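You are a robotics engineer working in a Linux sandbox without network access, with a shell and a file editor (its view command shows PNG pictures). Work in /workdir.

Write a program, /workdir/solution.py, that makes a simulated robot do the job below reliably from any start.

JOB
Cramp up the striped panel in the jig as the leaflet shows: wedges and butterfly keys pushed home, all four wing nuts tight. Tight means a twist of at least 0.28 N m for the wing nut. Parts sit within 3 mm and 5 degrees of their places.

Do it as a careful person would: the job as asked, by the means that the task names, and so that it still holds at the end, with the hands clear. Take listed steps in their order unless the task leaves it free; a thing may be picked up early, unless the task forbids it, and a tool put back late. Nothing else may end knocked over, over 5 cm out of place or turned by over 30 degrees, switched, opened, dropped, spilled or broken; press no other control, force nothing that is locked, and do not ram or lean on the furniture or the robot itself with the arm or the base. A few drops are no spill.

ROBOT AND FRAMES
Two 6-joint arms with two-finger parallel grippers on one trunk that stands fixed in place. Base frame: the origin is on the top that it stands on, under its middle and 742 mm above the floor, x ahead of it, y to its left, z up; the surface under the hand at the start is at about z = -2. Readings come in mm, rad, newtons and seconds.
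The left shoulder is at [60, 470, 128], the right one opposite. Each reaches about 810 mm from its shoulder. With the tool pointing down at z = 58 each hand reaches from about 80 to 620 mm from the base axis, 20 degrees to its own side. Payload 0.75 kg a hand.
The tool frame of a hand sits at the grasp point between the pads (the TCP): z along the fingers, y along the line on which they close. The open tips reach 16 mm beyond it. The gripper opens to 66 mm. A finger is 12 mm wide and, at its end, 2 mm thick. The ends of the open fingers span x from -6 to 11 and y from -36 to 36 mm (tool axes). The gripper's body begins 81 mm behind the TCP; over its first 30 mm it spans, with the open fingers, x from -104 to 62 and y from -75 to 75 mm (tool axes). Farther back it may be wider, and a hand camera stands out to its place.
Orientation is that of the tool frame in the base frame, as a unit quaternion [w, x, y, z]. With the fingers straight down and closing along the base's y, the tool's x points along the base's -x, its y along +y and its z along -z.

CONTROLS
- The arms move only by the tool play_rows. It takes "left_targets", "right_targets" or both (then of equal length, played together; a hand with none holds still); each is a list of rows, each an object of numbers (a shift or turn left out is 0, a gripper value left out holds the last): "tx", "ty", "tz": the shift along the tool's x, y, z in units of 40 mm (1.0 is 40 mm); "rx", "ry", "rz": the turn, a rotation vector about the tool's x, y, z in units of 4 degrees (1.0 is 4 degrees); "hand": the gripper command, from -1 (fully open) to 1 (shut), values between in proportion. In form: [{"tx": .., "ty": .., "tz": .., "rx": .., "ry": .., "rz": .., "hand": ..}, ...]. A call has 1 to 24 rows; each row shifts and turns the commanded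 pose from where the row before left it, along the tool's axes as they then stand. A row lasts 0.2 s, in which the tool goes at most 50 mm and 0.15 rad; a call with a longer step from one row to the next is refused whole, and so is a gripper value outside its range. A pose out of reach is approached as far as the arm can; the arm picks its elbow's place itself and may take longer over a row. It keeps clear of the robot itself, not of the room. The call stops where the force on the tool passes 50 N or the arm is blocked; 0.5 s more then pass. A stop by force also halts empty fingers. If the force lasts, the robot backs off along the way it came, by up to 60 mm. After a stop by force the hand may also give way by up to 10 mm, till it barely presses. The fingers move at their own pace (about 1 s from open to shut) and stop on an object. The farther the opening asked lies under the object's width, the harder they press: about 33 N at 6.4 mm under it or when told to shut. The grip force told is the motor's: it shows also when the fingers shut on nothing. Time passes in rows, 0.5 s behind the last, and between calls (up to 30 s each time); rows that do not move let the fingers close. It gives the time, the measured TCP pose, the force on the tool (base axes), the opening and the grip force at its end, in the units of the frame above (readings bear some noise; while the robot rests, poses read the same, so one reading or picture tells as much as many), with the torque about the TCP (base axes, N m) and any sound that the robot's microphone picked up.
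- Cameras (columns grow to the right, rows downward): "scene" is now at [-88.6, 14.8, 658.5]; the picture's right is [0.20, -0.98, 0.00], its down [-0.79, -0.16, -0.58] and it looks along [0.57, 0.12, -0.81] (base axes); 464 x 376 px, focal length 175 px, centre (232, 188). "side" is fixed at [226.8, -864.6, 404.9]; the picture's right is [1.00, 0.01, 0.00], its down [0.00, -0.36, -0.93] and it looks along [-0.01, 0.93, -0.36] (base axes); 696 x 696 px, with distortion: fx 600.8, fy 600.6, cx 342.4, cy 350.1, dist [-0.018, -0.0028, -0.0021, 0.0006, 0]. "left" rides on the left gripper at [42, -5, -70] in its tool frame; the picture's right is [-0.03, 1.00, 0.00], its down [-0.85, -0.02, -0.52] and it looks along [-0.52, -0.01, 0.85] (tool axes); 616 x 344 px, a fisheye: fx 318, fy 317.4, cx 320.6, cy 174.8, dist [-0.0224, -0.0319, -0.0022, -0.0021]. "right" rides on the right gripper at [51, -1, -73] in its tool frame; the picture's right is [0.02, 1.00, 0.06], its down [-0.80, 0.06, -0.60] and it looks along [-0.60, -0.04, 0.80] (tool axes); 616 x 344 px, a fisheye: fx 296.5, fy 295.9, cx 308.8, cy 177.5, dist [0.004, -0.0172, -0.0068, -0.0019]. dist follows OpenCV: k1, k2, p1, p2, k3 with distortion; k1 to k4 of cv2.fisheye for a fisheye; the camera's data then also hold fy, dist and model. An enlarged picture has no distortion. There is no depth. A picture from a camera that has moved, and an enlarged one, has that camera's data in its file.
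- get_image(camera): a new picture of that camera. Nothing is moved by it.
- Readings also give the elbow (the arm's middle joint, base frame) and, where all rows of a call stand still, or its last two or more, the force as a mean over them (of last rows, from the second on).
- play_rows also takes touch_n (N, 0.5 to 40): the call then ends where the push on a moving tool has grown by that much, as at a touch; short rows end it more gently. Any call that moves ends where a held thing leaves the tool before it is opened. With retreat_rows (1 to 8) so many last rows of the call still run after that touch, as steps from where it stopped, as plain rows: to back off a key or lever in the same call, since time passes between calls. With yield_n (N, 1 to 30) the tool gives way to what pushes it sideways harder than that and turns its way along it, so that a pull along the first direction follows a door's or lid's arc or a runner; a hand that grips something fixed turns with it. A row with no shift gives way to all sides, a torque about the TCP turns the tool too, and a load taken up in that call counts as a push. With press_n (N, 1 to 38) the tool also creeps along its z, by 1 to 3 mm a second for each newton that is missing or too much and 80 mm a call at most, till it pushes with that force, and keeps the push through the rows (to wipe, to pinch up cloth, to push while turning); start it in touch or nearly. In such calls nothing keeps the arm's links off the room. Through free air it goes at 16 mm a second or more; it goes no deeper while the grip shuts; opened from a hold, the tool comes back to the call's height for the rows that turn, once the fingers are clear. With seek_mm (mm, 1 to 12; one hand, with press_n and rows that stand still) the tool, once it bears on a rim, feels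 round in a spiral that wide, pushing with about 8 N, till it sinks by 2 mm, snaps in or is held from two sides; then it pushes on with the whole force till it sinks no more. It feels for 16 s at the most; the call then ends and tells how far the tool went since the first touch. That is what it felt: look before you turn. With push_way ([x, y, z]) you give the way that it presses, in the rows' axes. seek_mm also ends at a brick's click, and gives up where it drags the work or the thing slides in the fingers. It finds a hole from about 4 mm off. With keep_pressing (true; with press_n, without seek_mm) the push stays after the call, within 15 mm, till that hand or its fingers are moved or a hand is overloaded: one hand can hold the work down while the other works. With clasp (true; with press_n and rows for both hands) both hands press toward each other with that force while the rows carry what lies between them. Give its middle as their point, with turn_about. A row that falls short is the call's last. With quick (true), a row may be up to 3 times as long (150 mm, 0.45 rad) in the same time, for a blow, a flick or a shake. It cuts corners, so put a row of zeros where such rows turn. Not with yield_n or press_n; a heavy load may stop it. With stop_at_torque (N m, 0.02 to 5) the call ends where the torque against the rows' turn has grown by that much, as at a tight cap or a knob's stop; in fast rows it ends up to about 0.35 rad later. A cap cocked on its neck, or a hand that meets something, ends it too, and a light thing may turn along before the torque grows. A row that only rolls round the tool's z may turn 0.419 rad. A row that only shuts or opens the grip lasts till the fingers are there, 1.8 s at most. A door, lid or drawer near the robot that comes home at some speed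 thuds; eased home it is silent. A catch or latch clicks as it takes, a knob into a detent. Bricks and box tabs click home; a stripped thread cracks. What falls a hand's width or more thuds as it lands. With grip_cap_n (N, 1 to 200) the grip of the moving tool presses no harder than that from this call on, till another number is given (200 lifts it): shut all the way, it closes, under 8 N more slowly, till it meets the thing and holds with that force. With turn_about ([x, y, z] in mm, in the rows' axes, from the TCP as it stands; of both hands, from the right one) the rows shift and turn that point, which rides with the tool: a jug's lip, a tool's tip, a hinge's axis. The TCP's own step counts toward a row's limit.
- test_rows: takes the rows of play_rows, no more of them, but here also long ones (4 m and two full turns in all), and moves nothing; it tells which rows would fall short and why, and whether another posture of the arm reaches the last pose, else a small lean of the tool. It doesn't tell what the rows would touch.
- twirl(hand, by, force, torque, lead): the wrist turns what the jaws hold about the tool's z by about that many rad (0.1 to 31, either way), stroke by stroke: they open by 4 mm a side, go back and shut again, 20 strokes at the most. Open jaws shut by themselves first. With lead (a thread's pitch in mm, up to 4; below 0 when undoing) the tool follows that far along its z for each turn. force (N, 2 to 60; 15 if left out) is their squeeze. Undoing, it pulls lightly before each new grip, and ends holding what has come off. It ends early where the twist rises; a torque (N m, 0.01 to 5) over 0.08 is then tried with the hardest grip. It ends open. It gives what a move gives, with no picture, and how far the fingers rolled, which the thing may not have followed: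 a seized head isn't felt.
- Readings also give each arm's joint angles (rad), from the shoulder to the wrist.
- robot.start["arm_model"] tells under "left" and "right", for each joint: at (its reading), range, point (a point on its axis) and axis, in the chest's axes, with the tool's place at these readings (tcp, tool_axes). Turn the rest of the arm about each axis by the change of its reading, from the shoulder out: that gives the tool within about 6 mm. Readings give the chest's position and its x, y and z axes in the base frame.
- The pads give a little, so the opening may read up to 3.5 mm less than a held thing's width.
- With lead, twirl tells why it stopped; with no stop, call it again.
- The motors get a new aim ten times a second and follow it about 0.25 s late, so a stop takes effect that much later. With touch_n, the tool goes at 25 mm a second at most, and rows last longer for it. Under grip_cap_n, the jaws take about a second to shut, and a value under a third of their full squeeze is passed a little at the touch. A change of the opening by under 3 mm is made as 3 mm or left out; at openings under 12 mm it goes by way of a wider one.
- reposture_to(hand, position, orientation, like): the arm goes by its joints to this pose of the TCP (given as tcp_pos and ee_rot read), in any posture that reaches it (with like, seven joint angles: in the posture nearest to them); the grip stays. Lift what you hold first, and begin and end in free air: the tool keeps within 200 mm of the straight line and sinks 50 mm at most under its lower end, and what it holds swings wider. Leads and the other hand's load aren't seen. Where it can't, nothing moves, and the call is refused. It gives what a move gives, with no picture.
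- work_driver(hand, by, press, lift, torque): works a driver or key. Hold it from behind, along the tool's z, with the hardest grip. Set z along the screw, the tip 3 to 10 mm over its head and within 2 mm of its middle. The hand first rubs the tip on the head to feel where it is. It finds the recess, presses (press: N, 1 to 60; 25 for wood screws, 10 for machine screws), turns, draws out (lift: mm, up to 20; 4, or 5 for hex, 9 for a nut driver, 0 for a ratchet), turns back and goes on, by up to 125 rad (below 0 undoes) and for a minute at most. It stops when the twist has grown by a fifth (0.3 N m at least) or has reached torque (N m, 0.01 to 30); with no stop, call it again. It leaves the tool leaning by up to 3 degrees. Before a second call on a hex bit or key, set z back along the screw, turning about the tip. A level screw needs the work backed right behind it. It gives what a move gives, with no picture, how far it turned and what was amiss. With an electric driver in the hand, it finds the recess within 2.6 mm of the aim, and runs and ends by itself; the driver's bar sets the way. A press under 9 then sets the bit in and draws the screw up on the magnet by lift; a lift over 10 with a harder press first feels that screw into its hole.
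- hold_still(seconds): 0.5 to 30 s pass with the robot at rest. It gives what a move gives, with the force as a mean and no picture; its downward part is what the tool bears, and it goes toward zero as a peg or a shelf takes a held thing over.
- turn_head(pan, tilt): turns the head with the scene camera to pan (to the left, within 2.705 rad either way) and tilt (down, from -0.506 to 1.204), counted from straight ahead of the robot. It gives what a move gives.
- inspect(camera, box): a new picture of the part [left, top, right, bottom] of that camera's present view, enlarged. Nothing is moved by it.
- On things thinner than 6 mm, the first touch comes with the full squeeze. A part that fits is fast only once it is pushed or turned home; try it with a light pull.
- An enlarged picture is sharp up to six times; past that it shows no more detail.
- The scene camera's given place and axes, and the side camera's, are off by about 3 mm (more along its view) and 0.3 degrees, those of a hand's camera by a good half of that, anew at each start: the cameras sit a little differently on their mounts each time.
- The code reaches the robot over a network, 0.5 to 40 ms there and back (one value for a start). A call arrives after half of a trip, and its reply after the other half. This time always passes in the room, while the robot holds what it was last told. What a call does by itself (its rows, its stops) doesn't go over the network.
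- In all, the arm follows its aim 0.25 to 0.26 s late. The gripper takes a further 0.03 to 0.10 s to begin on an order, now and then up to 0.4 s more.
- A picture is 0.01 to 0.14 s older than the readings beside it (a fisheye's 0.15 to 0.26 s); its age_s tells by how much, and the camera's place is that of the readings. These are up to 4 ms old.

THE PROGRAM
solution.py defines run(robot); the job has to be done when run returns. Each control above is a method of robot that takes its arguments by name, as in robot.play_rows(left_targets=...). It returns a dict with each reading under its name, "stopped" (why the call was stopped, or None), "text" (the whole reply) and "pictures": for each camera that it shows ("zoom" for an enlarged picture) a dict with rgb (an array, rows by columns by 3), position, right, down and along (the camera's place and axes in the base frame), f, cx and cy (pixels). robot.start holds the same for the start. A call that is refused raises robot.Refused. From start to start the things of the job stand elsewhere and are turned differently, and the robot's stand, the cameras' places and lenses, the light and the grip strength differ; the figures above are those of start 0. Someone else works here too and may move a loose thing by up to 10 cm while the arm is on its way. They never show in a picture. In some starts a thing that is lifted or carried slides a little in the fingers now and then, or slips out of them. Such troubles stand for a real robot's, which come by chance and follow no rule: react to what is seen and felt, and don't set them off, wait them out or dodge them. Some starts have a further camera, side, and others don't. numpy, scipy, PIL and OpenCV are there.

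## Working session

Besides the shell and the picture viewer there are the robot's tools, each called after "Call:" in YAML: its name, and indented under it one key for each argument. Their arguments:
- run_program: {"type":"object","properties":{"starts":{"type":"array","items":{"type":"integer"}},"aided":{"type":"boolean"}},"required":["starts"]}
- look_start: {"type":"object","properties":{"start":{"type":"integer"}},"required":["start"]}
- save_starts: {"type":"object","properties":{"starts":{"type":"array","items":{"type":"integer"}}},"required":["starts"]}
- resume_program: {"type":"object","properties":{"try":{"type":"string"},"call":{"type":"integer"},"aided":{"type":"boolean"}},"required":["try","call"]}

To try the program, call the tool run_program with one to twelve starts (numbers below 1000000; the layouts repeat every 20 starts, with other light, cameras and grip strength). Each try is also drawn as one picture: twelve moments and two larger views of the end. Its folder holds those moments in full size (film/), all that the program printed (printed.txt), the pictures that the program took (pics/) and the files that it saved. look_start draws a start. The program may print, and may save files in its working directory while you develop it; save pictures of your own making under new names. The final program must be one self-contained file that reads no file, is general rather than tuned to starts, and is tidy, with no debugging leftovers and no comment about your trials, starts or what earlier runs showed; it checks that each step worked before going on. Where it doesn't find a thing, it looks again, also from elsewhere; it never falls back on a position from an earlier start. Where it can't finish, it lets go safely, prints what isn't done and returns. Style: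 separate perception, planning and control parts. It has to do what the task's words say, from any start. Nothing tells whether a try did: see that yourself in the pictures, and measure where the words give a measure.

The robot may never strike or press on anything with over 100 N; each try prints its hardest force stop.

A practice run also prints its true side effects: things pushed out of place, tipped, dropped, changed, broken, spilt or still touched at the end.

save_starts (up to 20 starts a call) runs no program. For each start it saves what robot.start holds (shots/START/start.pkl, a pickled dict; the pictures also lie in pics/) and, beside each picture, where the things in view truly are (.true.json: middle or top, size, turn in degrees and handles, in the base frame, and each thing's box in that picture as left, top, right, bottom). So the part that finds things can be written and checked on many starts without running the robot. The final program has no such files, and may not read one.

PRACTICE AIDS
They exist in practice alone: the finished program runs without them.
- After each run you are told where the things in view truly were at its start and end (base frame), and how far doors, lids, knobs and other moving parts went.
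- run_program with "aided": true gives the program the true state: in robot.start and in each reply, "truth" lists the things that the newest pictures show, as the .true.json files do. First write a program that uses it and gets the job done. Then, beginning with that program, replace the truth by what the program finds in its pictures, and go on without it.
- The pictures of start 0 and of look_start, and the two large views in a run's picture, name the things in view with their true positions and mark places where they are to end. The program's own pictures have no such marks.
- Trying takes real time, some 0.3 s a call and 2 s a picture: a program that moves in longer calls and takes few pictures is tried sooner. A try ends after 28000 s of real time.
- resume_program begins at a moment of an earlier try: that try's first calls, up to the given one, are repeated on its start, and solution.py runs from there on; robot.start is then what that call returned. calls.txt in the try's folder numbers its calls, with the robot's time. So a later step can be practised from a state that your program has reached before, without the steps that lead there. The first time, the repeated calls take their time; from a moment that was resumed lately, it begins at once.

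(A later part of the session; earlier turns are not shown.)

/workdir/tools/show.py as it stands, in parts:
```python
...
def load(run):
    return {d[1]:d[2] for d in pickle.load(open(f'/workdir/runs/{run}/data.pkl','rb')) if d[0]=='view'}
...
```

```bash
cd /workdir && cat src/e_survey.py src/f_arm.py src/g_eyes.py
```

```text
from d_parts import *
# ======================================================================================
# PERCEPTION: finding the things on the table
# ======================================================================================


class Trouble(Exception):
    """A step did not work."""


class Overhead:
    """A view redrawn from straight above at some height, with colours relative to the ground's."""

    def __init__(self, view, middle, half, step=3.0):
        self.view, self.step = view, step
        xs, ys = (np.arange(-h, h + step / 2, step) for h in np.broadcast_to(half, 2))
        self.places = middle + np.stack(np.meshgrid(xs, ys, [0.0], indexing="ij"), -1)[:, :, 0]
        pixels = view.project(self.places)
        self.free = view.shows(pixels)
        self.tones = np.log(sample(view.soft, pixels) + 4)
        warmth = self.warmth
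        self.tones -= np.median(self.tones[warmth <= np.percentile(warmth, 60)], axis=0)

    @property
    def warmth(self):
        return self.tones[..., 0] - self.tones[..., 2]

    def likeness(self, kind):
        """How much each place looks like a thing of that kind (0 to 1)."""
        red, green, blue = np.moveaxis(self.tones, -1, 0)
        value = {"key": np.minimum(np.minimum(-blue / 0.6, (0.45 - red) / 0.3), (red - blue) / 0.22),
                 "leaflet": np.minimum(blue / 0.25, red / 0.7),
                 "washer": np.minimum(np.minimum((red - blue) / 0.2, (blue + 0.5) / 0.2), (0.9 - red + blue) / 0.4),
                 "wedge": (red - green - 0.55) / 0.3,
                 "nut": (green - blue - 0.5) / 0.5}.get(kind, (red - blue) / 0.45)
        return (value.clip(0, 1) * self.free).astype(np.float32)

    def exclude(self, things):
        hidden = self.view.hidden(self.places.reshape(-1, 3), things).reshape(self.free.shape)
        self.free &= ~ndimage.binary_dilation(hidden)

    def largest(self, mask):
        """The corners of the hull of a mask's largest patch."""
        labels, _ = ndimage.label(ndimage.binary_opening(mask, iterations=2))
        if not labels.any():
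            return None
        places = self.places[labels == np.bincount(labels[labels > 0]).argmax()]
        return places[ConvexHull(places[:, :2]).vertices]

    def keep_to_table(self):
        table = self.largest(self.free & (self.warmth < 0.15))
        self.free &= Convex(prism(table[:, :2], -999, 999)).outside(self.places) < -8

    def blobs(self, kind, size, count):
        """Level poses at which an oblong of that size stands out."""
        likeness = self.likeness(kind)
        half, rim = np.asarray(size[:2]) / 2, 12.0
        steps = np.arange(-(n := int((np.hypot(*half) + rim) / self.step) + 1), n + 1) * self.step
        grid = np.stack(np.meshgrid(steps, steps, indexing="ij"), -1)
        yaws, scores = np.arange(0, np.pi, 8.0 / half.max()), []
        for yaw in yaws:
            beyond = (np.abs(grid @ rot(Z * yaw)[:2, :2]) - half).max(-1)
            inside, around = beyond <= 0, (beyond > 0.4 * rim) & (beyond < rim)
            scores.append(cv2.filter2D(likeness, -1, inside / inside.sum() - 0.7 * around / around.sum()))
        best, which, found = np.max(scores, 0), np.argmax(scores, 0), []
        while len(found) < count and best.max() > 0.1:
            at = np.unravel_index(best.argmax(), best.shape)
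            found.append(flat(*self.places[at], yaws[which[at]]))
            best[(np.abs(apply(inv(found[-1]), self.places)[..., :2]) < 1.2 * half).all(-1)] = 0
        return found


def best_fit(views, choices, doubt, others, guesses=3):
    """Fits each of the things chosen; gives (support, thing) of the one that fits best."""
    results = [(Fit(views, [thing], {thing: doubt}, others, spacing=3).solve(guesses, 600).support(), thing)
               for thing in choices]
    return max(((share * count / (count + 8), thing) for (share, count), thing in results),
               key=lambda result: result[0], default=(0.0, None))


class Scene:
    """What is known of the things. Their sizes share one scale, which the jig gives."""

    TABLE = -3.0
    MIDDLE, HALF = np.array([360.0, 0.0, 0.0]), (400, 720)

    def __init__(self, view, shoulders):
        self.scale, self.things = 1.0, []
        self.fixtures = [Frame(shape=Shape(trunk_pieces(shoulders), spacing=50))]
        self.jig = self._find_jig(view)
        self.things.append(self.jig)
        self.find(view, STAVES, 3)
        self._find_leaflet(view)

    def of(self, *kinds):
        return [thing for thing in self.things if thing.kind in kinds]

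    def overhead(self, view, height):
        overhead = Overhead(view, self.MIDDLE + Z * (self.TABLE + height), self.HALF)
        overhead.keep_to_table()
        overhead.exclude(self.things + self.fixtures)
        return overhead

    def _find_jig(self, view):
        eye, overhead = view.camera.place, self.overhead(view, 15)
        for guess in (1.0, 1.06, 0.94):
            for at in overhead.blobs("jig", Thing("jig", 1.0).size * guess, 2):
                at = shifted(at, -15 * Z)
                at = pose(eye + (at[:3, 3] - eye) / guess, at[:3, :3])
                for yaw in (0, np.pi):
                    jig = Thing("jig", 1.0, at @ flat(0, 0, 0, yaw))
                    ray = np.r_[apply(inv(jig.pose), eye), 0, 0, 0]
                    doubt = np.diag(np.square([10, 10, 0, 0, 0, 0.05])) + np.outer(ray, ray) * 0.03 ** 2
                    if best_fit([view], [jig], doubt, [], guesses=6)[0] > 0.55:
                        self.scale = float((eye[2] - self.TABLE) / (eye[2] - jig.place[2]))
                        return Thing("jig", self.scale, pose(eye + (jig.place - eye) * self.scale, jig.pose[:3, :3]))
        raise Trouble("the jig is not to be seen")

    def _find_leaflet(self, view):
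        """The leaflet leans back from its foot, the longest edge of it that faces the camera."""
        overhead = self.overhead(view, 0)
        corners = overhead.largest(overhead.likeness("leaflet") > 0.7)
        if corners is not None:
            edges = np.roll(corners, -1, 0) - corners
            foot = np.argmax(np.cross(edges, Z) @ (view.camera.place - corners.mean(0)))
            back = unit(np.cross(Z, edges[foot]))
            self.fixtures.append(Frame(pose(corners[foot] + edges[foot] / 2, np.c_[back, np.cross(Z, back), Z]),
                                       shape=Shape(leaflet_pieces(np.linalg.norm(edges[foot])), spacing=50)))

    def find(self, view, kinds, count, ground=0.0):
        """Adds things of these kinds, which stand at that height over the table, till there are so many."""
        if len(self.of(*kinds)) >= count:
            return
        size = Thing(kinds[0], self.scale).size
        height = min(size[2] * 0.7, 8 if kinds[0] == "tray" else 20)
        small = size.max() < 60
        yaws = np.arange(4) * np.pi / 4 if small else (0, np.pi)
        doubt = [5, 5, 0, 0, 0, 0.25] if small else [6, 6, 1.5, 0, 0, 0.04]
        overhead = self.overhead(view, ground + height)
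        while len(self.of(*kinds)) < count:
            best, found = 0.55, None
            for at in overhead.blobs(kinds[0], size, 8):
                choices = [Thing(kind, self.scale, at @ flat(0, 0, -height, yaw)) for kind in kinds for yaw in yaws]
                support, thing = best_fit([view], choices, doubt, self.things)
                if support > best and self.has_room(thing):
                    best, found = support, thing
                if best > 0.62:
                    break
            if found is None:
                return
            self.things.append(found)
            overhead.exclude([found])

    def has_room(self, thing):
        points = apply(thing.pose, thing.shape.points[::5])
        return all((other.shape.clearance(apply(inv(other.pose), points)) < 0.3).mean() < 0.3
                   and np.linalg.norm(other.middle - thing.middle) > 8
                   for other in self.things if other.kind != "tray" and other is not thing)

    def find_all(self, view):
        self.find(view, ["tray"], 1)
        for tray in self.of("tray"):
            for kind, seats in TRAY_SEATS.items():
                for seat in seats:
                    thing = Thing(kind, self.scale, tray.pose @ flat(*np.multiply(seat, self.scale), np.pi / 2))
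                    if len(self.of(kind)) < len(seats) and self.has_room(thing):
                        if best_fit([view], [thing], [1, 1, 0.5, 0, 0, 0.02], self.things)[0] > 0.3:
                            self.things.append(thing)
            self.find(view, ["nut"], 4, tray.place[2] + TRAY_TOP * self.scale - self.TABLE)
        for kinds, count in ((STAVES, 3), (["bar"], 2), (["key"], 4)):
            self.find(view, kinds, count)
from e_survey import *
from b_kinematics import *
class Calibration:
    """Learns from pictures where the tool truly is for a reading of the joints.

    A Kalman filter on smooth features of the posture. The first six stand for the joints'
    play and are forgotten as the arm moves.
    """

    WAVES = 40

    def __init__(self, kinematics):
        random = np.random.default_rng(0)
        self.kinematics = kinematics
        self.waves, self.phases = random.standard_normal((self.WAVES, 3)) / 220, random.uniform(0, 2 * np.pi, self.WAVES)
        count = self._features(np.ones(6)).shape[1]
        self.mean, self.covariance = np.zeros(count), np.eye(count)

    def _features(self, joints):
        tool, jacobian = self.kinematics.tool(joints), self.kinematics.jacobian(joints)
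        waves = np.sqrt(2 / self.WAVES) * np.cos(self.waves @ tool[:3, 3] + self.phases)
        in_base = np.hstack([np.diag(np.repeat([1.0, 0.005], 3)), np.diag(np.repeat([6.0, 0.008], 3)),
                             block_diag(0.008 * jacobian[:3], 0.03 * jacobian[3:]),
                             np.kron(np.diag(np.repeat([3.0, 0.006], 3)), waves)])
        return np.hstack([block_diag(tool[:3, :3].T, tool[:3, :3].T) @ in_base, np.diag(np.repeat([0.5, 0.003], 3))])

    def tool(self, joints):
        return nudged(self.kinematics.tool(joints), self._features(joints) @ self.mean)

    def joints(self, tool):
        joints = self.kinematics.joints(tool)
        for _ in range(2):
            joints = self.kinematics.joints(tool @ inv(nudged(np.eye(4), self._features(joints) @ self.mean)))
        return joints

    def doubt(self, joints):
        features = self._features(joints)
        return features @ self.covariance @ features.T

    def learn(self, joints, tool, covariance):
        features, before = self._features(joints), self.doubt(joints)
        gain = self.covariance @ features.T @ np.linalg.inv(before)
        self.mean += gain @ (difference(self.kinematics.tool(joints), tool) - features @ self.mean)
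        self.covariance -= gain @ (before - covariance) @ gain.T
        self.covariance = (self.covariance + self.covariance.T) / 2

    def forget(self, way):
        kept = np.exp(-way / 100)
        self.mean[:6] *= kept
        self.covariance[:6] *= kept
        self.covariance[:, :6] *= kept
        self.covariance[:6, :6] += (1 - kept ** 2) * np.eye(6)


# ======================================================================================
# CONTROL: one arm
# ======================================================================================


def camera_pose(picture):
    return pose(picture["position"], Rotation.from_matrix(np.c_[picture["right"], picture["down"], picture["along"]]).as_matrix())


class Arm:
    """Moves one arm. Its joints are springs with dry friction, so its aim has to lead it."""

    STIFFNESS = np.array([43.0, 265.0, 227.0, 78.0, 37.0, 11.0]) * 1000
    FRICTION = np.array([4.0, 7.0, 9.0, 1.5, 1.5, 5.0]) / 1000

    def __init__(self, robot, side):
        self.robot, self.side = robot, side
        self.kinematics = Kinematics(robot.start["arm_model"][side], np.round(robot.start["chest position"]))
        self.calibration = Calibration(self.kinematics)
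        self.tool = Frame(shape=Shape(hand_pieces(), spacing=12))
        self.mount = Frame(parent=self.tool)
        self.fingers = [Frame(parent=self.tool, shape=Shape(finger_pieces(s), spacing=0.7)) for s in (1, -1)]
        self.covers = [Frame(pose((x, -0.5 * s, 0.5)), finger, finger.shape)
                       for s, finger in zip((1, -1), self.fingers) for x in (-0.6, 0.8)]
        self.friction = self.FRICTION.copy()
        self.held = None
        self._read(robot.start)
        self.aim = self.joints.copy()

    def _read(self, reply):
        def reading(name):
            return np.array(reply[f"{self.side}_{name}"], float)

        joints = np.delete(reading("joint angles"), 2) * self.kinematics.signs
        told = pose(reading("tcp_pos"), Rotation.from_quat(np.roll(reading("ee_rot"), -1)).as_matrix())
        weights = 1 / np.repeat([0.1, 0.001], 3)
        slopes = block_diag(told[:3, :3].T, told[:3, :3].T) @ self.kinematics.jacobian(joints) * weights[:, None]
        error = difference(self.kinematics.tool(joints), told) * weights
        self.joints = joints + np.linalg.solve(slopes.T @ slopes + np.eye(6) / 0.001 ** 2, slopes.T @ error)
        self.force, self.moment, self.gap = reading("ft_force"), reading("moment"), float(reading("finger_gap"))
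        self.tool.local = self.calibration.tool(self.joints)
        for side, finger in zip((1, -1), self.fingers):
            finger.local = pose(Y * side * self.gap / 2)

    @property
    def tip(self):
        return apply(self.tool.pose, FINGERTIP)

    def picture(self, row=120):
        """A wide view from the hand camera about that row of its picture."""
        time.sleep(0.4)
        picture = self.robot.inspect(camera=self.side, box=[88, row - 80, 528, row + 80])["pictures"]["zoom"]
        camera = Frame(inv(self.kinematics.tool(self.joints)) @ camera_pose(picture), self.mount)
        return View(picture, camera, self.covers)

    def play(self, aims, gaps=None):
        """Leads the aim through these joint angles, a row each."""
        poses = [self.kinematics.tool(joints) for joints in [self.aim, *aims]]
        steps = np.array([difference(a, b) for a, b in itertools.pairwise(poses)])
        rows = [dict(zip(("tx", "ty", "tz", "rx", "ry", "rz"), step.tolist()))
                for step in (steps / np.repeat([40, 4 * DEG], 3)).round(6)]
        if gaps is not None:
            for row, gap in zip(rows, np.broadcast_to(gaps, len(rows))):
                row["hand"] = float(np.clip(1 - gap / 33, -1, 1))
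        self.aim = aims[-1]
        self.calibration.forget(3 + np.linalg.norm(steps * np.repeat([1, 100], 3), axis=1).sum())
        for first in range(0, len(rows), 24):
            reply = self.robot.play_rows(**{f"{self.side}_targets": rows[first:first + 24]})
            self._read(reply)
            if reply["stopped"]:
                self.aim = self.joints.copy()
                raise Trouble(f"the {self.side} arm was stopped: {reply['stopped']}")

    def line(self, start, end, speed=1.0):
        """Rows from one posture to another that set off and arrive gently."""
        ways = [np.abs(self.kinematics.jacobian(start + (end - start) * share) @ (end - start)) for share in (0, 0.5, 1)]
        rows = max(max(np.linalg.norm(way[:3]) / 45, np.linalg.norm(way[3:]) / 0.135) for way in ways) / speed
        count = int(np.ceil(rows))
        paces = np.ones(1) if rows < 0.2 else np.r_[0.4, np.ones(count), 0.4, 0.15]
        return [start + (end - start) * share for share in np.cumsum(paces) / paces.sum()]

    def move(self, postures, gap=None, speed=1.0):
        """Goes through these postures in free air."""
        aims, first, here, lead = [], self.joints, self.joints, self.aim - self.joints
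        before = lead
        for posture in postures:
            lead = np.where(np.abs(posture - here) > 0.0004, np.sign(posture - here) * self.friction, 0.6 * lead)
            aims += [(self.aim + here + lead) / 2] if not aims and np.abs(self.aim - here - lead).max() > 0.04 else []
            aims += [aim + lead for aim in self.line(here, posture, speed * (0.7 if self.held else 1.0))]
            here = posture
        self.play(aims, gap)
        way, went = here - first, self.joints - first
        if len(postures) == 1 and np.abs(way).max() < 0.15:
            turned_back = (before * np.sign(way) < -0.9 * self.friction) & (np.abs(before) < 1.1 * self.friction)
            self.friction += 0.1 * turned_back * ((way - went) * np.sign(way)).clip(-0.006, 0.006)
            self.friction = self.friction.clip(0.3 * self.FRICTION, 2.5 * self.FRICTION)
            stuck = (np.abs(went) < 0.0007) & (np.abs(way) > 0.001)
            lead = np.where(stuck, 0.75 * lead, lead)
        self.aim = self.joints + lead

    def settle(self, tool, slack=0.5, turn_slack=0.01, tries=8):
        """Corrects the pose till the readings agree with it."""
        goal = self.calibration.joints(tool)
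        for _ in range(tries):
            if (np.linalg.norm((self.tip - apply(tool, FINGERTIP)) * (1, 1, 0.6)) < slack
                    and np.linalg.norm(difference(self.tool.pose, tool)[3:]) < turn_slack):
                return True
            self.move([goal], speed=0.4)
        return False

    def set_gap(self, gap):
        self.play([self.aim] * 2, gap)

    def bear(self, tool, force, gap=None, rows=3):
        """Aims so that the fingertips push with this force if the tool is held at this pose."""
        joints = self.calibration.joints(tool)
        tip = apply(self.kinematics.tool(joints), FINGERTIP)
        give = self.kinematics.jacobian(joints, tip)[:3].T @ force / self.STIFFNESS
        aim = joints + give + self.friction * np.tanh((joints + give - self.joints) / 0.004)
        rows = max(rows, len(self.line(self.aim, aim, 0.3)))
        self.play([self.aim + (aim - self.aim) * (k + 1) / rows for k in range(rows)], gap)
from f_arm import *
class Eyes:
    """Takes pictures and keeps the scene and the arms' calibrations true to them."""

    def __init__(self, robot, arms):
        self.robot = robot
        robot.turn_head(pan=0.0, tilt=1.0)
        view = self.panorama()
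        self.scene = Scene(view, [arm.kinematics.shoulder for arm in arms])
        self.scene.find_all(view)

    def panorama(self):
        """The scene camera's view of the table, put together from enlarged tiles."""
        whole = self.robot.get_image(camera="scene")["pictures"]["scene"]["rgb"]
        high, wide = whole.shape[0] // 4, whole.shape[1] // 4
        rows, first = [], None
        for top in range(high // 2, 3 * high, high):
            rows.append([])
            for left in range(0, 4 * wide, wide):
                tile = self.robot.inspect(camera="scene", box=[left, top, left + wide, top + high])["pictures"]["zoom"]
                gain = whole[top:top + high, left:left + wide].mean((0, 1)) / tile["rgb"].mean((0, 1))
                rows[-1].append((tile["rgb"] * gain).clip(0, 255).astype(np.uint8))
                first = first or tile
        return View(dict(first, rgb=np.vstack([np.hstack(row) for row in rows])), Frame(camera_pose(first)))

    @staticmethod
    def find_fingers(arm):
        """Finds how the hand camera sits from where it sees the fingers."""
        doubt = np.diag(np.square([2, 1.5, 2, 0.003, 0.003, 0.003]))
        for gap in (66, 24):
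            arm.set_gap(gap)
            view = arm.picture(170)
            view.covers = []
            fit = Fit([view], arm.fingers, {arm.mount: doubt}, spacing=3,
                      only=lambda points: apply(inv(arm.tool.pose), points)[:, 2] > -39).solve(6)
            if fit.support()[0] > 0.35:
                doubt = fit.covariance
            else:
                fit.undo()

    def look(self, arm, unsure=None, row=120):
        """Looks with the hand camera and gives the things that it bears out.

        unsure maps things whose poses are in doubt to their spreads.
        """
        view, unsure = arm.picture(row), unsure or {}
        near = [thing for thing in self.scene.things if thing is not arm.held
                and np.linalg.norm(thing.middle - arm.tip) < 260 + thing.shape.hull.radius]
        others = near + [arm.held] * bool(arm.held)
        seen = self._see_held(view, arm)
        doubts = {arm.tool: arm.calibration.doubt(arm.joints)}
        doubts.update({thing: [0.7, 0.7, 0.1, 0, 0, 1 / thing.size.max()] for thing in near if thing.kind != "jig"})
        doubts.update(unsure)
        joint = Fit([view], near, doubts, others)
        Fit([view], near, {arm.tool: doubts[arm.tool]}, others, spacing=7).solve(5, 1600)
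        for thing, doubt in unsure.items():
            Fit([view], [thing], {thing: doubt}, others).solve()
        joint.trace()
        joint.refine((2.5, 1.5, 1, 0.8, 0.7))
        supports = {thing: joint.support(thing) for thing in near}
        standing = {thing for thing, (share, count) in supports.items() if share * count > 0.38 * count + 3}
        if sum(np.prod(supports[thing]) for thing in standing) < 20:
            joint.undo()
            return seen
        joint.state = [now if frame in standing or frame is arm.tool else before
                       for frame, now, before in zip(joint.frames, joint.state, joint.start)]
        arm.calibration.learn(arm.joints, arm.tool.pose, joint.covariance[:6, :6])
        return seen | standing

    @staticmethod
    def _see_held(view, arm):
        if arm.held:
            doubt = spread(arm.held.local, pose(FINGERTIP), [2, 0.7, 2, 0.02, 0.05, 0.03])
            fit = Fit([view], [arm.held], {arm.held: doubt}, spacing=3).solve()
            if fit.support()[0] > 0.4:
                return {arm.held}
            fit.undo()
        return set()
```

```bash
cd /workdir && cat src/h_plan.py src/i_job.py exp/dev.py tools/mk.py tools/show.py
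```

```text
from g_eyes import *
# ======================================================================================
# PLANNING: grips, hand-overs and ways through the air
# ======================================================================================

DOWN = np.diag([-1.0, 1.0, -1.0, 1.0])


def pointing(at, tilt=0.0):
    """The tool with its fingertips at a pose's origin, pointing down its z and closing along its y."""
    return at @ pose(5 * abs(np.sin(tilt)) * Z, Y * tilt) @ DOWN @ pose(-FINGERTIP)


class Grip:
    """A way to hold a thing: the tool's pose in the thing's axes."""

    def __init__(self, at, tilt, width, cost=0.0):
        self.tool, self.width = pointing(at, tilt), width
        self.opening = min(66.0, width + 13)
        self.cost = cost + (tilt / (10 * DEG)) ** 2


def grips_of(thing):
    scale = thing.scale
    across, along = (0, np.pi), (np.pi / 2, -np.pi / 2)
    yaws, width, height, offsets = {
        "key": (across, 38, 14, [0]),
        "wedge": (along, 30, 54, [0]),
        "bar": (across, 28, 10, [0, 25, -25]),
        "washer": (np.arange(12) * np.pi / 6, 24, 0.5, [0]),
        "nut": (along, 39, 11, [0]),
    }.get(thing.kind, (across, STAVE_WIDTH, 11.5, [0, 42, -42]))
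    return [Grip(flat(offset * scale, 0, height * scale, yaw), tilt * DEG, width * scale, (offset / 15) ** 2)
            for yaw in yaws for offset in offsets for tilt in (0, 6, -6, 12, -12, 18, -18, 25, -25)]


def likenesses(thing, at):
    """The poses in which a thing does as well as in this one."""
    count = {"dark stave": 1, "washer": 12, "nut": 12}.get(thing.kind, 2)
    return [at @ flat(0, 0, 0, 2 * np.pi * k / count) for k in range(count)]


class Planner:
    """Keeps the hands and what they hold within reach and clear of the scene."""

    def __init__(self, scene, arms):
        self.scene, self.arms = scene, arms

    @staticmethod
    def hand_points(arm, gap):
        points = [finger.shape.points[::9] + Y * side * gap / 2 for side, finger in zip((1, -1), arm.fingers)]
        return np.vstack(points + [arm.tool.shape.points])

    def clearance(self, points, but=(), table=True):
        """For each point, about how far it is from the nearest thing (30 mm at the most)."""
        room = np.minimum(30.0, points[:, 2] - self.scene.TABLE if table else np.full(len(points), 30.0))
        for thing in self.scene.things + self.scene.fixtures:
            if thing not in but:
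                corners = apply(thing.pose, thing.shape.hull.corners)
                near = np.flatnonzero(((points > corners.min(0) - 30) & (points < corners.max(0) + 30)).all(1))
                if len(near):
                    room[near] = np.minimum(room[near], thing.shape.clearance(apply(inv(thing.pose), points[near])))
        return room

    @staticmethod
    def strain(arm, joints, least_bend=0.42):
        """How awkward a posture is; infinite out of reach."""
        kinematics = arm.kinematics
        bend = joints[2] - kinematics.crank
        if bend < least_bend or (joints < kinematics.low + 0.25).any() or (joints > kinematics.high - 0.25).any():
            return np.inf
        return (max(0.0, 0.75 - bend) / 0.2) ** 2

    def within_reach(self, arm, tool):
        """The posture for a pose; where it is too far, the tool leans about its fingertips."""
        tip = apply(tool, FINGERTIP)
        hinge = unit(np.cross(tip - arm.kinematics.shoulder, Z))
        for lean in np.arange(0, 50 * DEG, 2 * DEG):
            joints = arm.calibration.joints(swung(tool, tip, hinge * lean))
            if joints[2] - arm.kinematics.crank > 0.36:
                return joints
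        raise Trouble(f"a place is out of the {arm.side} arm's reach")

    def strains(self, arm, tools):
        """The strains of many poses that lie close together."""
        joints = arm.kinematics.joints(tools[0])
        error = arm.kinematics.tool(joints) @ inv(arm.calibration.tool(joints))
        return np.array([self.strain(arm, arm.kinematics.joints(shifted(error @ tool, 12 * Z))) for tool in tools])

    def crowding(self, arm, tool, gap, but):
        """What it costs that the hand comes near other things; infinite if it touches."""
        points = self.hand_points(arm, gap)
        room = (self.clearance(apply(tool, points), but, table=False) - (FINGERTIP[2] - points[:, 2]) * 0.08).min()
        return np.inf if room < 0 else (max(0.0, 6 - room) / 3) ** 2

    def hops(self, thing, start, ends, arms):
        """The ways (cost, arm, grip, end) to carry a thing from one pose to one of some others."""
        grips, found = grips_of(thing), []
        for arm in arms:
            first = self.strains(arm, [start @ grip.tool for grip in grips])
            pairs = [(cost + grip.cost, grip, end) for cost, grip in zip(first, grips) if cost < np.inf for end in ends]
            tools = [end @ grip.tool for _, grip, end in pairs]
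            for (cost, grip, end), tool, last in zip(pairs, tools, self.strains(arm, tools) if tools else []):
                if last < np.inf:
                    looking_away = 1 + tool[:3, 0] @ np.tanh((self.scene.jig.place - tool[:3, 3]) / 150 * (1, 1, 0))
                    found.append((cost + last + 0.7 * looking_away, arm, grip, end))
        return sorted(found, key=lambda hop: hop[0])

    def best_hop(self, thing, start, ends, arms):
        best, crowded = (np.inf, None, None, None), {}
        for cost, arm, grip, end in self.hops(thing, start, ends, arms):
            if cost >= best[0]:
                break
            if (arm, grip) not in crowded:
                crowded[arm, grip] = self.crowding(arm, start @ grip.tool, grip.opening, [thing])
            cost += crowded[arm, grip]
            if cost < best[0]:
                cost += self.crowding(arm, shifted(end @ grip.tool, 12 * Z), grip.width + 4, [thing])
            if cost < best[0]:
                best = (cost, arm, grip, end)
        return best

    def resting_places(self, thing):
        """Free places on the table between the arms, the roomiest first."""
        found = []
        yaws = [np.pi / 2] if thing.size.max() > 100 else [0] if thing.kind == "washer" else np.arange(4) * np.pi / 4
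        for x, y, yaw in itertools.product(range(80, 200, 12), range(-60, 61, 20), yaws):
            at = flat(x, y, self.scene.TABLE, yaw + yaw_of(self.scene.jig.pose))
            room = self.clearance(apply(at, thing.shape.points[::8]), [thing], table=False).min()
            if room > 8:
                found.append((room - abs(y) / 20 - abs(x - 140) / 40, at))
        return [at for _, at in sorted(found, key=lambda place: -place[0])[:4]]

    def next_hop(self, thing, goal):
        """(arm, grip, end, last): to the goal, or to a place where the other hand or grip takes over."""
        cost, *hop = self.best_hop(thing, thing.pose, likenesses(thing, goal), self.arms)
        last = True
        for place in self.resting_places(thing) if cost > 6 else []:
            to_there, *first = self.best_hop(thing, thing.pose, likenesses(thing, place), self.arms)
            if to_there + 5 < cost:
                total = 5 + to_there + self.best_hop(thing, place, likenesses(thing, goal), self.arms)[0]
                if total < cost:
                    cost, hop, last = total, first, False
        if cost == np.inf:
            raise Trouble(f"no hand can get at the {thing.kind}")
        return (*hop, last)

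    def best_tool(self, choices, gap, but=()):
        """The best (arm, pose) of some (cost, pose) choices for the empty hand."""
        best = (np.inf, None, None)
        for arm in self.arms:
            costs = self.strains(arm, [tool for _, tool in choices]) + [cost for cost, _ in choices]
            for k in np.argsort(costs):
                if costs[k] < best[0] and (cost := costs[k] + self.crowding(arm, choices[k][1], gap, but)) < best[0]:
                    best = (cost, arm, choices[k][1])
        if best[1] is None:
            raise Trouble("no hand can get there")
        return best[1:]

    def room_along(self, arm, postures, gap):
        """The least clearance on a way, not counting what is near at its very ends."""
        points = self.hand_points(arm, gap)
        if arm.held:
            points = np.vstack([points, apply(arm.held.local, arm.held.shape.points[::9])])
        joints = [postures[0]] + [joints for a, b in itertools.pairwise(postures) for joints in arm.line(a, b, 0.4)]
        swept = np.array([apply(arm.calibration.tool(posture), points) for posture in joints])
        room = self.clearance(swept.reshape(-1, 3), [arm.held]).reshape(len(swept), -1).min(1)
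        aside = np.minimum(*(np.linalg.norm((swept - swept[k])[..., :2], axis=-1).max(1) for k in (0, -1)))
        return np.where(aside < 12, 30.0, room + (25 - 0.4 * aside).clip(0)).min()

    def way(self, arm, tool, gap):
        """Postures that take the tool to a pose: up, over and down, no higher than is needed."""
        start, end, best = arm.tool.pose, self.within_reach(arm, tool), (-np.inf, None)
        shoulder = arm.kinematics.shoulder
        for turn_aside in (False, True):
            for height in (0, 90, 120, 150, 175, 200, 240):
                up, down = ([self.within_reach(arm, shifted(at, Z * (height - at[2, 3])))] if height > at[2, 3] + 3 else []
                            for at in (start, tool))
                postures = up + down + [end]
                if turn_aside:
                    middle = arm.kinematics.joints(flat(shoulder[0] + 270, 0.75 * shoulder[1], max(height, 150)) @ DOWN)
                    postures = up + [np.r_[middle[:5], roll] for roll in (arm.joints[5], end[5])] + down + [end]
                room = self.room_along(arm, [arm.joints] + postures, gap)
                if room > 22:
                    return postures
                best = max(best, (room, postures), key=lambda way: way[0])
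        if best[0] < 6:
            raise Trouble(f"the {arm.side} arm has no clear way")
        return best[1]
from h_plan import *
class Job:
    def __init__(self, robot):
        self.arms = [Arm(robot, side) for side in ("left", "right")]
        for arm in self.arms:
            arm.move([arm.calibration.joints(self.parking(arm))], 66)
            Eyes.find_fingers(arm)
        self.eyes = Eyes(robot, self.arms)
        self.scene = self.eyes.scene
        self.planner = Planner(self.scene, self.arms)
        self.placed = []

    @staticmethod
    def parking(arm):
        x, y, _ = arm.kinematics.shoulder
        return flat(x + 230, 1.1 * y, 290) @ DOWN

    def in_jig(self, x, y, z, yaw=0.0):
        return self.scene.jig.pose @ flat(*np.multiply((x, y, z), self.scene.scale), yaw)

    def travel(self, arm, tool, gap=None):
        for other in self.arms:
            if other is not arm:
                self.park(other)
        arm.move(self.planner.way(arm, tool, max(arm.gap, gap or 0)), gap)

    def park(self, arm):
        if np.linalg.norm(arm.tool.place - self.parking(arm)[:3, 3]) > 60:
            arm.move(self.planner.way(arm, self.parking(arm), arm.gap))

    def step(self, arm, by, gap=None):
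        arm.move([self.planner.within_reach(arm, shifted(arm.tool.pose, by))], gap, speed=0.3)

    def fetch(self, arm, thing, grip):
        doubt = [4, 4, 0.2, 0, 0, 5 / thing.size.max()]
        over = thing.size[2] - apply(grip.tool, FINGERTIP)[2]
        self.travel(arm, shifted(thing.pose @ grip.tool, (over + 35) * Z), grip.opening)
        for height, slack in ((over + 5, 1.5), (0, 0.7)):
            if thing not in self.eyes.look(arm, {thing: doubt}, row=170):
                raise Trouble(f"the {thing.kind} is not where it was")
            arm.settle(arm.calibration.tool(self.planner.within_reach(arm, shifted(thing.pose @ grip.tool, height * Z))), slack, 0.015)
        arm.set_gap(0)
        if abs(arm.gap - grip.width + 1.5) > 3.5:
            raise Trouble(f"the {thing.kind} is not in the fingers")
        thing.attach(arm.tool)
        off = difference(inv(thing.local), grip.tool)
        thing.local = inv(nudged(inv(thing.local), off * (0, 1, 0, 1, 0, 1)))
        arm.held = thing
        self.step(arm, 30 * Z)
        if thing not in self.eyes.look(arm):
            raise Trouble(f"the {thing.kind} is not held as it should be")

    def align(self, arm, at, slack=0.5, looks=3):
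        """Brings the held thing to a pose by sight."""
        thing = arm.held
        turn_slack = max(0.005, slack / thing.size.max())
        for _ in range(looks):
            seen = self.eyes.look(arm)
            if thing not in seen:
                raise Trouble(f"the {thing.kind} is not held as it should be")
            off = difference(thing.pose, at)
            if np.linalg.norm(off[:3] * (1, 1, 0.5)) < 1.3 * slack and np.linalg.norm(off[3:]) < 1.5 * turn_slack:
                return
            arm.settle(at @ inv(thing.local), slack, turn_slack)

    def release(self, arm, gap):
        thing = arm.held
        arm.set_gap(gap)
        thing.attach(None)
        arm.held = None

    def lay_stave(self, kind, row):
        x = FENCE - (row + 0.5) * STAVE_WIDTH
        yaw = np.pi / 2 if row == 0 else -np.pi / 2
        goal = self.in_jig(x - (2.3 if row == 2 else 10), 0, RAIL_TOP, yaw)
        thing = min((t for t in self.scene.of(kind) if t not in self.placed), key=lambda t: angle(t.pose[:3, 0], goal[:3, 0]))
        arm, grip, end, last = self.planner.next_hop(thing, goal)
        self.fetch(arm, thing, grip)
        self.travel(arm, shifted(end, 40 * Z) @ inv(thing.local))
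        self.align(arm, shifted(end, 23 * Z), 0.8)
        arm.settle(shifted(end, 13 * Z) @ inv(thing.local), 0.8, 0.006, 3)
        arm.bear(shifted(end, (8 if row == 2 else 0) * Z) @ inv(thing.local), -Z * (0 if row == 2 else 1))
        self.eyes.look(arm)
        self.release(arm, grip.width + 3)
        thing.pose = end
        self.step(arm, 30 * Z)
        self.eyes.look(arm, {thing: [1, 2, 1, 0.01, 0.01, 0.01]})
        self.placed.append(thing)
        self.close_up(thing, self.in_jig(x, 0, RAIL_TOP))

    def close_up(self, stave, home):
        scale = self.scene.scale
        touch = home @ flat(-STAVE_WIDTH / 2 * scale - 5, 0, 20 * scale - 8)
        arm, tool = self.planner.best_tool([((tilt / 10) ** 2 , pointing(touch @ flat(0, 0, 0, yaw), tilt * DEG))
                                            for yaw in (0, np.pi) for tilt in (0, 10, -10, 20, -20)], 0, self.placed)
        way = home[:3, 0]
        off = (home[:3, 3] - stave.place) @ way
        self.travel(arm, shifted(tool, 30 * Z - way * (off + 7)), 0)
        self.eyes.look(arm)
        arm.settle(shifted(tool, -way * (off + 7)), 1.5, 0.02)
        arm.bear(tool, 5 * way, rows=6)
        arm.bear(shifted(tool, -5 * way), 0 * way)
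        self.step(arm, 30 * Z)
        stave.pose = shifted(stave.pose, off * way)
        self.eyes.look(arm, {stave: [0.5, 2, 0.5, 0.005, 0.005, 0.01]})

    def steps(self):
        return [(self.lay_stave, "dark stave", 0), (self.lay_stave, "light stave", 1), (self.lay_stave, "dark stave", 2)]


def run(robot):
    job = Job(robot)
    for step, *arguments in job.steps():
        step(*arguments)
import pickle, base64, zlib, io, os, traceback, sys
np.set_printoptions(precision=2, suppress=True, linewidth=220)
_LOG = open('log.txt', 'w'); _DATA = []; _T0 = time.time(); os.makedirs('v', exist_ok=True)
class _Bot:
    def __init__(s, robot, n=0): s.r = robot; s.n = n; s.start = robot.start; s.Refused = robot.Refused; s.t = 0
    def __getattr__(s, name):
        def call(**kw):
            out = getattr(s.r, name)(**kw); s.n += 1; s.t = out.get('time_s', s.t); s.last = out
            extra = [l for l in out['text'].split('\n') if l and not l.startswith(('time_s', 'left', 'right', 'chest', 'head'))]
            if extra and name not in ('inspect', 'get_image'): log('TEXT', extra, out['stopped'])
            return out
        return call
def log(*a): print(f'[{BOT.n} {BOT.t:.0f}s]', *a, file=_LOG, flush=True)
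def _fmt(d): return np.r_[d[:3], d[3:] / DEG].round(1)
def _wrap(cls, name):
    def deco(f):
        old = getattr(cls, name)
        setattr(cls, name, lambda self, *a, **k: f(old, self, *a, **k))
    return deco
def _overlay(view, things, name):
    im = view.rgb[..., ::-1].astype(float); im = np.ascontiguousarray((255 * (im / 255) ** 0.7).astype(np.uint8))
    for t in things:
        o = Outline(view, t, things, 6)
        for p, s in zip(o.pixels, o.support()):
            cv2.circle(im, tuple(np.rint(p * 16).astype(int)), 12, (0, 255, 0) if s > .4 else (0, 0, 255), -1, cv2.LINE_AA, 4)
    cv2.putText(im, name, (5, 20), 0, .6, (0, 255, 255), 2); return im
def _save(view, things, arm=None):
    cv2.imwrite(f'v/{BOT.n:04d}.jpg', view.rgb[..., ::-1], [cv2.IMWRITE_JPEG_QUALITY, 95])
    _DATA.append(('view', BOT.n, dict(f=view.f, centre=view.centre, cam=view.camera.pose, things=[(t.kind, t.scale, t.pose) for t in things],
                                      tool=arm and arm.tool.pose, gap=arm and arm.gap, joints=arm and arm.joints, side=arm and arm.side)))
@_wrap(Arm, 'picture')
def _(old, self, *a, **k):
    global VIEW
    VIEW = old(self, *a, **k); return VIEW
@_wrap(Eyes, 'panorama')
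def _(old, self, *a, **k):
    v = old(self, *a, **k); _save(v, []); return v
@_wrap(Calibration, 'learn')
def _(old, self, joints, tool, cov):
    _DATA.append(('learn', BOT.n, self.kinematics.shoulder[1] > 0, joints, tool, cov, self.tool(joints), self.doubt(joints))); old(self, joints, tool, cov)
@_wrap(Eyes, 'look')
def _(old, self, arm, *a, **k):
    before = arm.tool.pose; held = arm.held; hb = held and held.local; un = (a[0] if a else k.get('unsure')) or {}; ub = {t: t.pose for t in un}; t0 = time.process_time()
    out = old(self, arm, *a, **k); t0 = time.process_time() - t0
    _save(VIEW, self.scene.things, arm)
    def sup(t): s, n = Fit([VIEW], [t], {}, self.scene.things).support(); return f'{s:.2f}/{n}'
    log(' look', arm.side[0], 'dtool', _fmt(difference(before, arm.tool.pose)), 'seen', len(out), 'jig', sup(self.scene.jig),
        *(['held', sup(held), _fmt(difference(hb, held.local)), 'injig', _fmt(difference(self.scene.jig.pose, held.pose) / np.repeat([self.scene.scale, 1], 3))] if held else []),
        *[f'{t.kind} {sup(t)} {_fmt(difference(p, t.pose))} injig {_fmt(difference(self.scene.jig.pose, t.pose) / np.repeat([self.scene.scale, 1], 3))}' for t, p in ub.items()], f'{t0:.1f}s')
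    return out
@_wrap(Arm, 'play')
def _(old, self, aims, *a, **k):
    q0, a0 = self.joints, self.aim
    try: return old(self, aims, *a, **k)
    finally: _DATA.append(('play', BOT.n, self.side, q0, a0, np.array(aims), self.joints, self.force, self.moment, self.gap, self.friction.copy()))
@_wrap(Arm, 'settle')
def _(old, self, tool, *a, **k):
    n = BOT.n; out = old(self, tool, *a, **k)
    log(' settle', a, BOT.n - n, 'calls', out, (self.tip - apply(tool, FINGERTIP)).round(1), _fmt(difference(tool, self.tool.pose))[3:], 'bend', round(self.joints[2] - self.kinematics.crank, 2)); return out
@_wrap(Arm, 'bear')
def _(old, self, tool, force, *a, **k):
    out = old(self, tool, force, *a, **k); log(' bear', np.round(force, 1), 'off', (self.tip - apply(tool, FINGERTIP)).round(1), _fmt(difference(tool, self.tool.pose))[3:], 'F', self.force, 'gap', self.gap); return out
@_wrap(Arm, 'set_gap')
def _(old, self, gap, *a, **k):
    out = old(self, gap, *a, **k); log(' gap', round(gap, 1), '->', self.gap, BOT.last[self.side + '_grasp_force'], 'N'); return out
@_wrap(Planner, 'next_hop')
def _(old, self, thing, *a, **k):
    t0 = time.process_time(); out = old(self, thing, *a, **k)
    log('HOP', thing.kind, thing.place.round(), out[0].side, 'cost', round(out[1].cost, 1), 'to', out[2][:3, 3].round(), out[3], f'{time.process_time() - t0:.1f}s'); return out
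@_wrap(Planner, 'way')
def _(old, self, arm, *a, **k):
    t0 = time.process_time(); out = old(self, arm, *a, **k)
    log(' way', arm.side[0], [arm.calibration.tool(q)[:3, 3].round().astype(int).tolist() for q in out], f'{time.process_time() - t0:.1f}s'); return out
class _P(pickle.Pickler):
    def persistent_id(s, o):
        if o is BOT: return 'bot'
        if isinstance(o, type) and globals().get(o.__name__) is o and o.__module__ == __name__: return ('cls', o.__name__)
        if isinstance(o, Shape):
            for t in JOB.scene.things:
                if t.shape is o: return ('shape', t.kind, t.scale)
class _U(pickle.Unpickler):
    def persistent_load(s, p): return BOT if p == 'bot' else globals()[p[1]] if p[0] == 'cls' else shape_of(*p[1:])
def run(robot):
    global BOT, JOB
    BOT = _Bot(robot); first = 0
    try:
        if robot.start.get('time_s', 1) > 0:
            JOB, first, BOT.n = _U(io.BytesIO(zlib.decompress(base64.b64decode(STATE)))).load()
        else:
            JOB = Job(BOT)
            log('scale', JOB.scene.scale, 'jig', JOB.scene.jig.place, yaw_of(JOB.scene.jig.pose) / DEG, len(JOB.scene.things), 'mounts', [_fmt(difference(np.eye(4), a.mount.local)) for a in JOB.arms])
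        for k, (step, *arguments) in list(enumerate(JOB.steps()))[first:LAST] + [(min(LAST, len(JOB.steps())), (EXTRA,))]:
            b = io.BytesIO(); _P(b).dump((JOB, k, BOT.n)); open(f'state_{k:02d}_{BOT.n}.txt', 'wb').write(base64.b64encode(zlib.compress(b.getvalue())))
            log('STEP', k, step.__name__, arguments, f'real {time.time() - _T0:.0f}', 'friction', *[(a.friction * 1e3).round(1) for a in JOB.arms]); step(*arguments)
        print('DONE', BOT.n, round(time.time() - _T0))
    except Exception as e:
        log(traceback.format_exc()); print('FAIL', BOT.n, repr(e))
    pickle.dump(_DATA, open('data.pkl', 'wb'))
def EXTRA(): pass
"""mk.py [last=N] [state=runs/x:K] [extra=exp/file.py] [final]"""
import sys,glob
from cat import cat
o=dict((a.split('=')+[''])[:2] for a in sys.argv[1:])
files=sorted(glob.glob('/workdir/src/?_*.py'))
if 'final' in o: s=cat(files)
else:
    s=cat(files+['/workdir/exp/dev.py']+([o['extra']] if 'extra' in o else []))+f"LAST={o.get('last',99)}\n"
    if 'state' in o:
        d,k=o['state'].split(':');f=glob.glob(f'/workdir/runs/{d}/state_{int(k):02d}_*')[0];s+=f"STATE={open(f).read()!r}\n";print('resume call',f.split('_')[-1][:-4])
open('/workdir/solution.py','w').write(s);compile(s,'s','exec')
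"""show.py run n1 n2 ... [raw] [k=scale] [c=cols]"""
import sys,pickle;sys.path.insert(0,'/workdir/src')
from g_eyes import *
from shapes_dev import sheet
FS=[Shape(finger_pieces(s),spacing=5) for s in(1,-1)]
def load(run):
    return {d[1]:d[2] for d in pickle.load(open(f'/workdir/runs/{run}/data.pkl','rb')) if d[0]=='view'}
def view(run,V,n):
    d=V[n];rgb=cv2.imread(f'/workdir/runs/{run}/v/{n:04d}.jpg')[...,::-1]
    cov=[Frame(d['tool']@pose((x,s*(d['gap']/2-.5),.5)),None,f) for s,f in zip((1,-1),FS) for x in(-.6,.8)] if d['side'] else []
    return View(dict(rgb=rgb,f=d['f'],cx=d['centre'][0]+.5,cy=d['centre'][1]+.5),Frame(d['cam']),cov),[Thing(*t) for t in d['things']]
def overlay(v,things,name,k):
    im=cv2.resize((255*(v.rgb[...,::-1]/255)**0.7).astype(np.uint8),None,fx=k,fy=k,interpolation=cv2.INTER_AREA if k<1 else cv2.INTER_CUBIC)
    for t in things:
        o=Outline(v,t,things,7/k)
        for p,s in zip(o.pixels,o.support()): cv2.circle(im,tuple(np.rint(((p+.5)*k-.5)*16).astype(int)),12,(0,255,0) if s>.4 else (0,0,255),-1,cv2.LINE_AA,4)
    cv2.putText(im,name,(5,20),0,.6,(0,255,255),2);return im
if __name__=='__main__':
    run=sys.argv[1];V=load(run);o=dict((a.split('=')+[''])[:2] for a in sys.argv[2:] if not a.lstrip('-').isdigit());ims=[]
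    for a in sys.argv[2:]:
        if a.lstrip('-').isdigit():
            n=sorted(V)[int(a)] if int(a)<0 else min(V,key=lambda n:abs(n-int(a)));v,th=view(run,V,n);ims.append(overlay(v,[] if 'raw' in o else th,str(n),float(o.get('k',.65))))
    sheet(ims,min(len(ims),int(o.get('c',3))),'/workdir/view/a.png')
```

View /workdir/start0/pics/000_side.png

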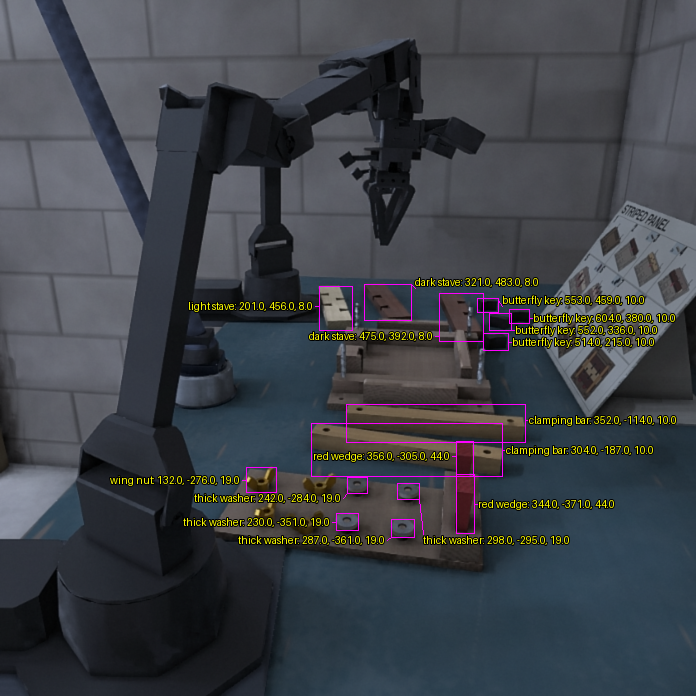

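```bash
cd /workdir && ls runs/009_start9 && cat > tools/p1.py <<'E'
import sys,pickle;sys.path.insert(0,'/workdir/src')
import numpy as np
np.set_printoptions(precision=1,suppress=True,linewidth=220,floatmode='fixed',formatter={'float':lambda x:f'{x:6.1f}'})
D=pickle.load(open(f'/workdir/runs/{sys.argv[1]}/data.pkl','rb'))
a,b=int(sys.argv[2]),int(sys.argv[3])
for d in D:
    if d[0]=='play' and a<=d[1]<=b:
        _,n,side,q0,a0,aims,q1,F,M,gap,fr=d[:11]
        print(n,side[0],len(aims),'daim',((aims[-1]-a0)*1e3).clip(-999,999),'dq',((q1-q0)*1e3).clip(-999,999),'F',F)
E
python tools/p1.py 009_start9 20 75
```

```text
calls.txt
data.pkl
film
film.png
log.txt
pics
printed.txt
solution.py
state_00_24.txt
state_01_54.txt
state_02_100.txt
state_03_155.txt
v
25 l 12 daim [-979.2  421.9  381.6   70.6 -596.1   87.8] dq [-968.0  413.7  377.5   89.4 -596.3   78.2] F [   1.5   -1.0    3.8]
27 l 5 daim [ -51.6   35.7   63.8    8.4 -138.9  -36.7] dq [ -54.0   36.2   64.7   12.6 -138.2  -38.9] F [   1.6   -0.7    3.6]
29 l 4 daim [   9.2   28.2   14.2   -7.6  -46.0   18.0] dq [   0.6   28.0   13.1   -6.0  -42.8   12.8] F [   0.0   -1.5    2.7]
30 l 2 daim [   0.0    0.0    0.0    0.0    0.0    0.0] dq [   0.5    1.4    1.1   -3.3    1.8    4.6] F [  -3.0    3.1    1.7]
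31 l 7 daim [  -7.3  -80.4  -55.4   -7.1  110.9   11.7] dq [  -0.1  -58.8  -42.6   -3.8  104.2   10.4] F [   0.3    0.2   -7.3]
34 l 44 daim [-248.0  738.2 -999.0 -173.3  210.3 -999.0] dq [-249.0  763.1 -999.0 -167.3  218.4 -999.0] F [  11.1  -21.4   -1.4]
36 l 4 daim [  -6.8  -12.1   31.0   -6.9  -51.2  -11.2] dq [  -3.2  -12.4   28.2   -6.3  -44.5   -1.4] F [   8.1  -13.1   -2.9]
37 l 1 daim [  -2.0    3.1    2.8   -0.6   -6.7   -1.1] dq [  -1.8    0.2    1.8   -0.2   -5.7   -1.7] F [  10.0  -16.0   -0.4]
39 l 4 daim [   1.3   15.5   27.2    0.6  -29.8   12.0] dq [  -0.0    0.5   29.1   -0.1  -32.5    4.7] F [   2.6   -4.4    0.3]
40 l 1 daim [   0.7    5.5  -19.9    0.5    5.6  -10.5] dq [   0.0   -0.6  -15.2   -0.4   11.8   -0.5] F [  -5.7   12.2   -1.9]
41 l 4 daim [   0.2    6.1   30.7    2.5  -11.6   -2.3] dq [  -1.1    0.6   32.2    0.4  -25.0   -6.4] F [  -4.5    5.8   -1.4]
42 l 4 daim [   2.7   15.6   11.1   -3.1  -19.8   19.3] dq [  -0.4   13.2    2.8   -2.3  -12.4   13.4] F [  -2.4    2.7    2.0]
44 l 2 daim [   0.0    0.0    0.0    0.0    0.0    0.0] dq [  -0.1    0.3   -0.2   -0.0   -0.2   -0.0] F [  -0.4    0.6    2.5]
45 l 6 daim [  -1.0  -29.0  -98.0    3.6   96.3  -16.4] dq [  -0.1   -3.4  -80.8    1.9   85.8   -9.1] F [   1.2   -2.1   -5.3]
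47 l 23 daim [ 999.0 -999.0  973.6  113.3  445.5  999.0] dq [ 999.0 -999.0  962.4   77.5  448.4  999.0] F [   5.3    0.1    4.0]
48 r 19 daim [ 999.0  870.7 -402.6   -4.2 -476.7  999.0] dq [ 999.0  872.1 -392.1  -27.0 -467.2  999.0] F [  -5.2  -11.2   -0.1]
50 r 5 daim [  -1.4    2.9   96.2   64.1  -97.0  -51.4] dq [  -0.9    4.3   82.4   58.9 -103.9  -38.5] F [   0.2    0.9    3.6]
51 r 7 daim [ -86.4   26.4  -73.7  -12.4   14.7  -35.2] dq [ -29.3   28.0  -45.0   11.1   33.0  -39.1] F [ -18.3  -13.5   -0.5]
52 r 6 daim [  65.5  -21.2   33.8   10.8    6.4   19.8] dq [   7.0    0.3    4.8   -6.7  -11.9   13.4] F [   7.0   10.1   -1.5]
53 r 6 daim [  -1.9  -23.2  -68.3    1.6   85.9   -1.8] dq [   0.3  -17.2  -57.9   -0.5   93.3   -0.1] F [   0.8    0.7   -5.4]
55 r 19 daim [-999.0 -896.9  420.3   -5.6  470.8 -999.0] dq [-999.0 -898.5  428.0   29.1  458.6 -999.0] F [   5.9   -0.7    4.6]
56 l 16 daim [-665.3  515.6  268.0  -75.8 -829.2 -999.0] dq [-650.9  506.7  266.6  -64.8 -822.0 -999.0] F [   0.2    1.7    3.7]
58 l 5 daim [  -3.4   47.8   44.3  -13.3  -99.6   22.6] dq [  -5.0   48.6   42.0  -10.2  -96.7   11.7] F [   2.2   -0.3    3.5]
60 l 4 daim [   8.9   25.8   19.4   -5.4  -47.1    7.1] dq [  -0.4   24.7   21.5   -8.5  -48.5   12.8] F [   0.5   -1.0    2.3]
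61 l 1 daim [   1.3    1.1  -17.7    5.8    3.2  -15.3] dq [   0.6   -0.7    0.6    4.4   -7.3  -13.3] F [  -4.7    2.0   -0.2]
62 l 1 daim [   1.7    3.6   -4.9   -4.0    9.3   16.0] dq [   1.8    3.5   -7.7   -4.7   13.2   14.8] F [  -7.9    2.2    0.4]
63 l 1 daim [  -9.5  -16.9   21.1    5.8   -7.5  -15.6] dq [  -1.4    0.0    5.0    0.7   -2.8   -7.1] F [   6.6   -2.4   -1.0]
64 l 1 daim [   1.9   -3.8   -3.2    3.2   -1.8   -0.4] dq [   0.2   -2.6    3.0    8.0   -7.8   -5.0] F [   6.5   -2.5   -2.6]
65 l 1 daim [   1.1   16.4  -15.9   -8.4    9.5   12.7] dq [   0.3    0.2   -2.8   -0.5    7.0   -0.6] F [  -5.7    3.7   -0.2]
66 l 1 daim [   0.3    0.7    3.0   -5.8   -4.1    6.6] dq [  -0.1    0.4   -5.4   -8.7   -0.3   10.5] F [  -2.5    1.0    1.3]
67 l 1 daim [   0.2   -2.8   18.1    7.8   -0.6  -14.5] dq [   0.2   -0.1    8.8    3.3    0.2   -7.2] F [   1.8   -0.3    2.1]
68 l 2 daim [   0.0    0.0    0.0    0.0    0.0    0.0] dq [  -0.0   -0.6    0.3    5.5    0.6   -3.9] F [   2.4   -0.8    1.7]
69 l 7 daim [  -4.4  -76.0  -53.6   14.8  103.8  -18.7] dq [  -1.1  -58.8  -34.6    6.5   97.3  -12.7] F [   0.5    0.9   -8.3]
72 l 29 daim [-715.3  661.3 -999.0   53.5  522.3 -590.5] dq [-719.3  689.9 -999.0   76.4  532.5 -605.5] F [   8.3  -19.6   -0.9]
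74 l 4 daim [   0.9  -16.6   39.1  -17.7  -53.0    8.1] dq [  -0.2  -17.1   41.1  -21.9  -52.0   14.5] F [   7.5  -19.7   -1.5]
75 l 1 daim [   0.7   16.2  -18.8    8.3   -1.0  -15.1] dq [  -0.1    0.1   -9.0    7.0    2.3   -6.9] F [  -2.9    8.8   -5.1]
```

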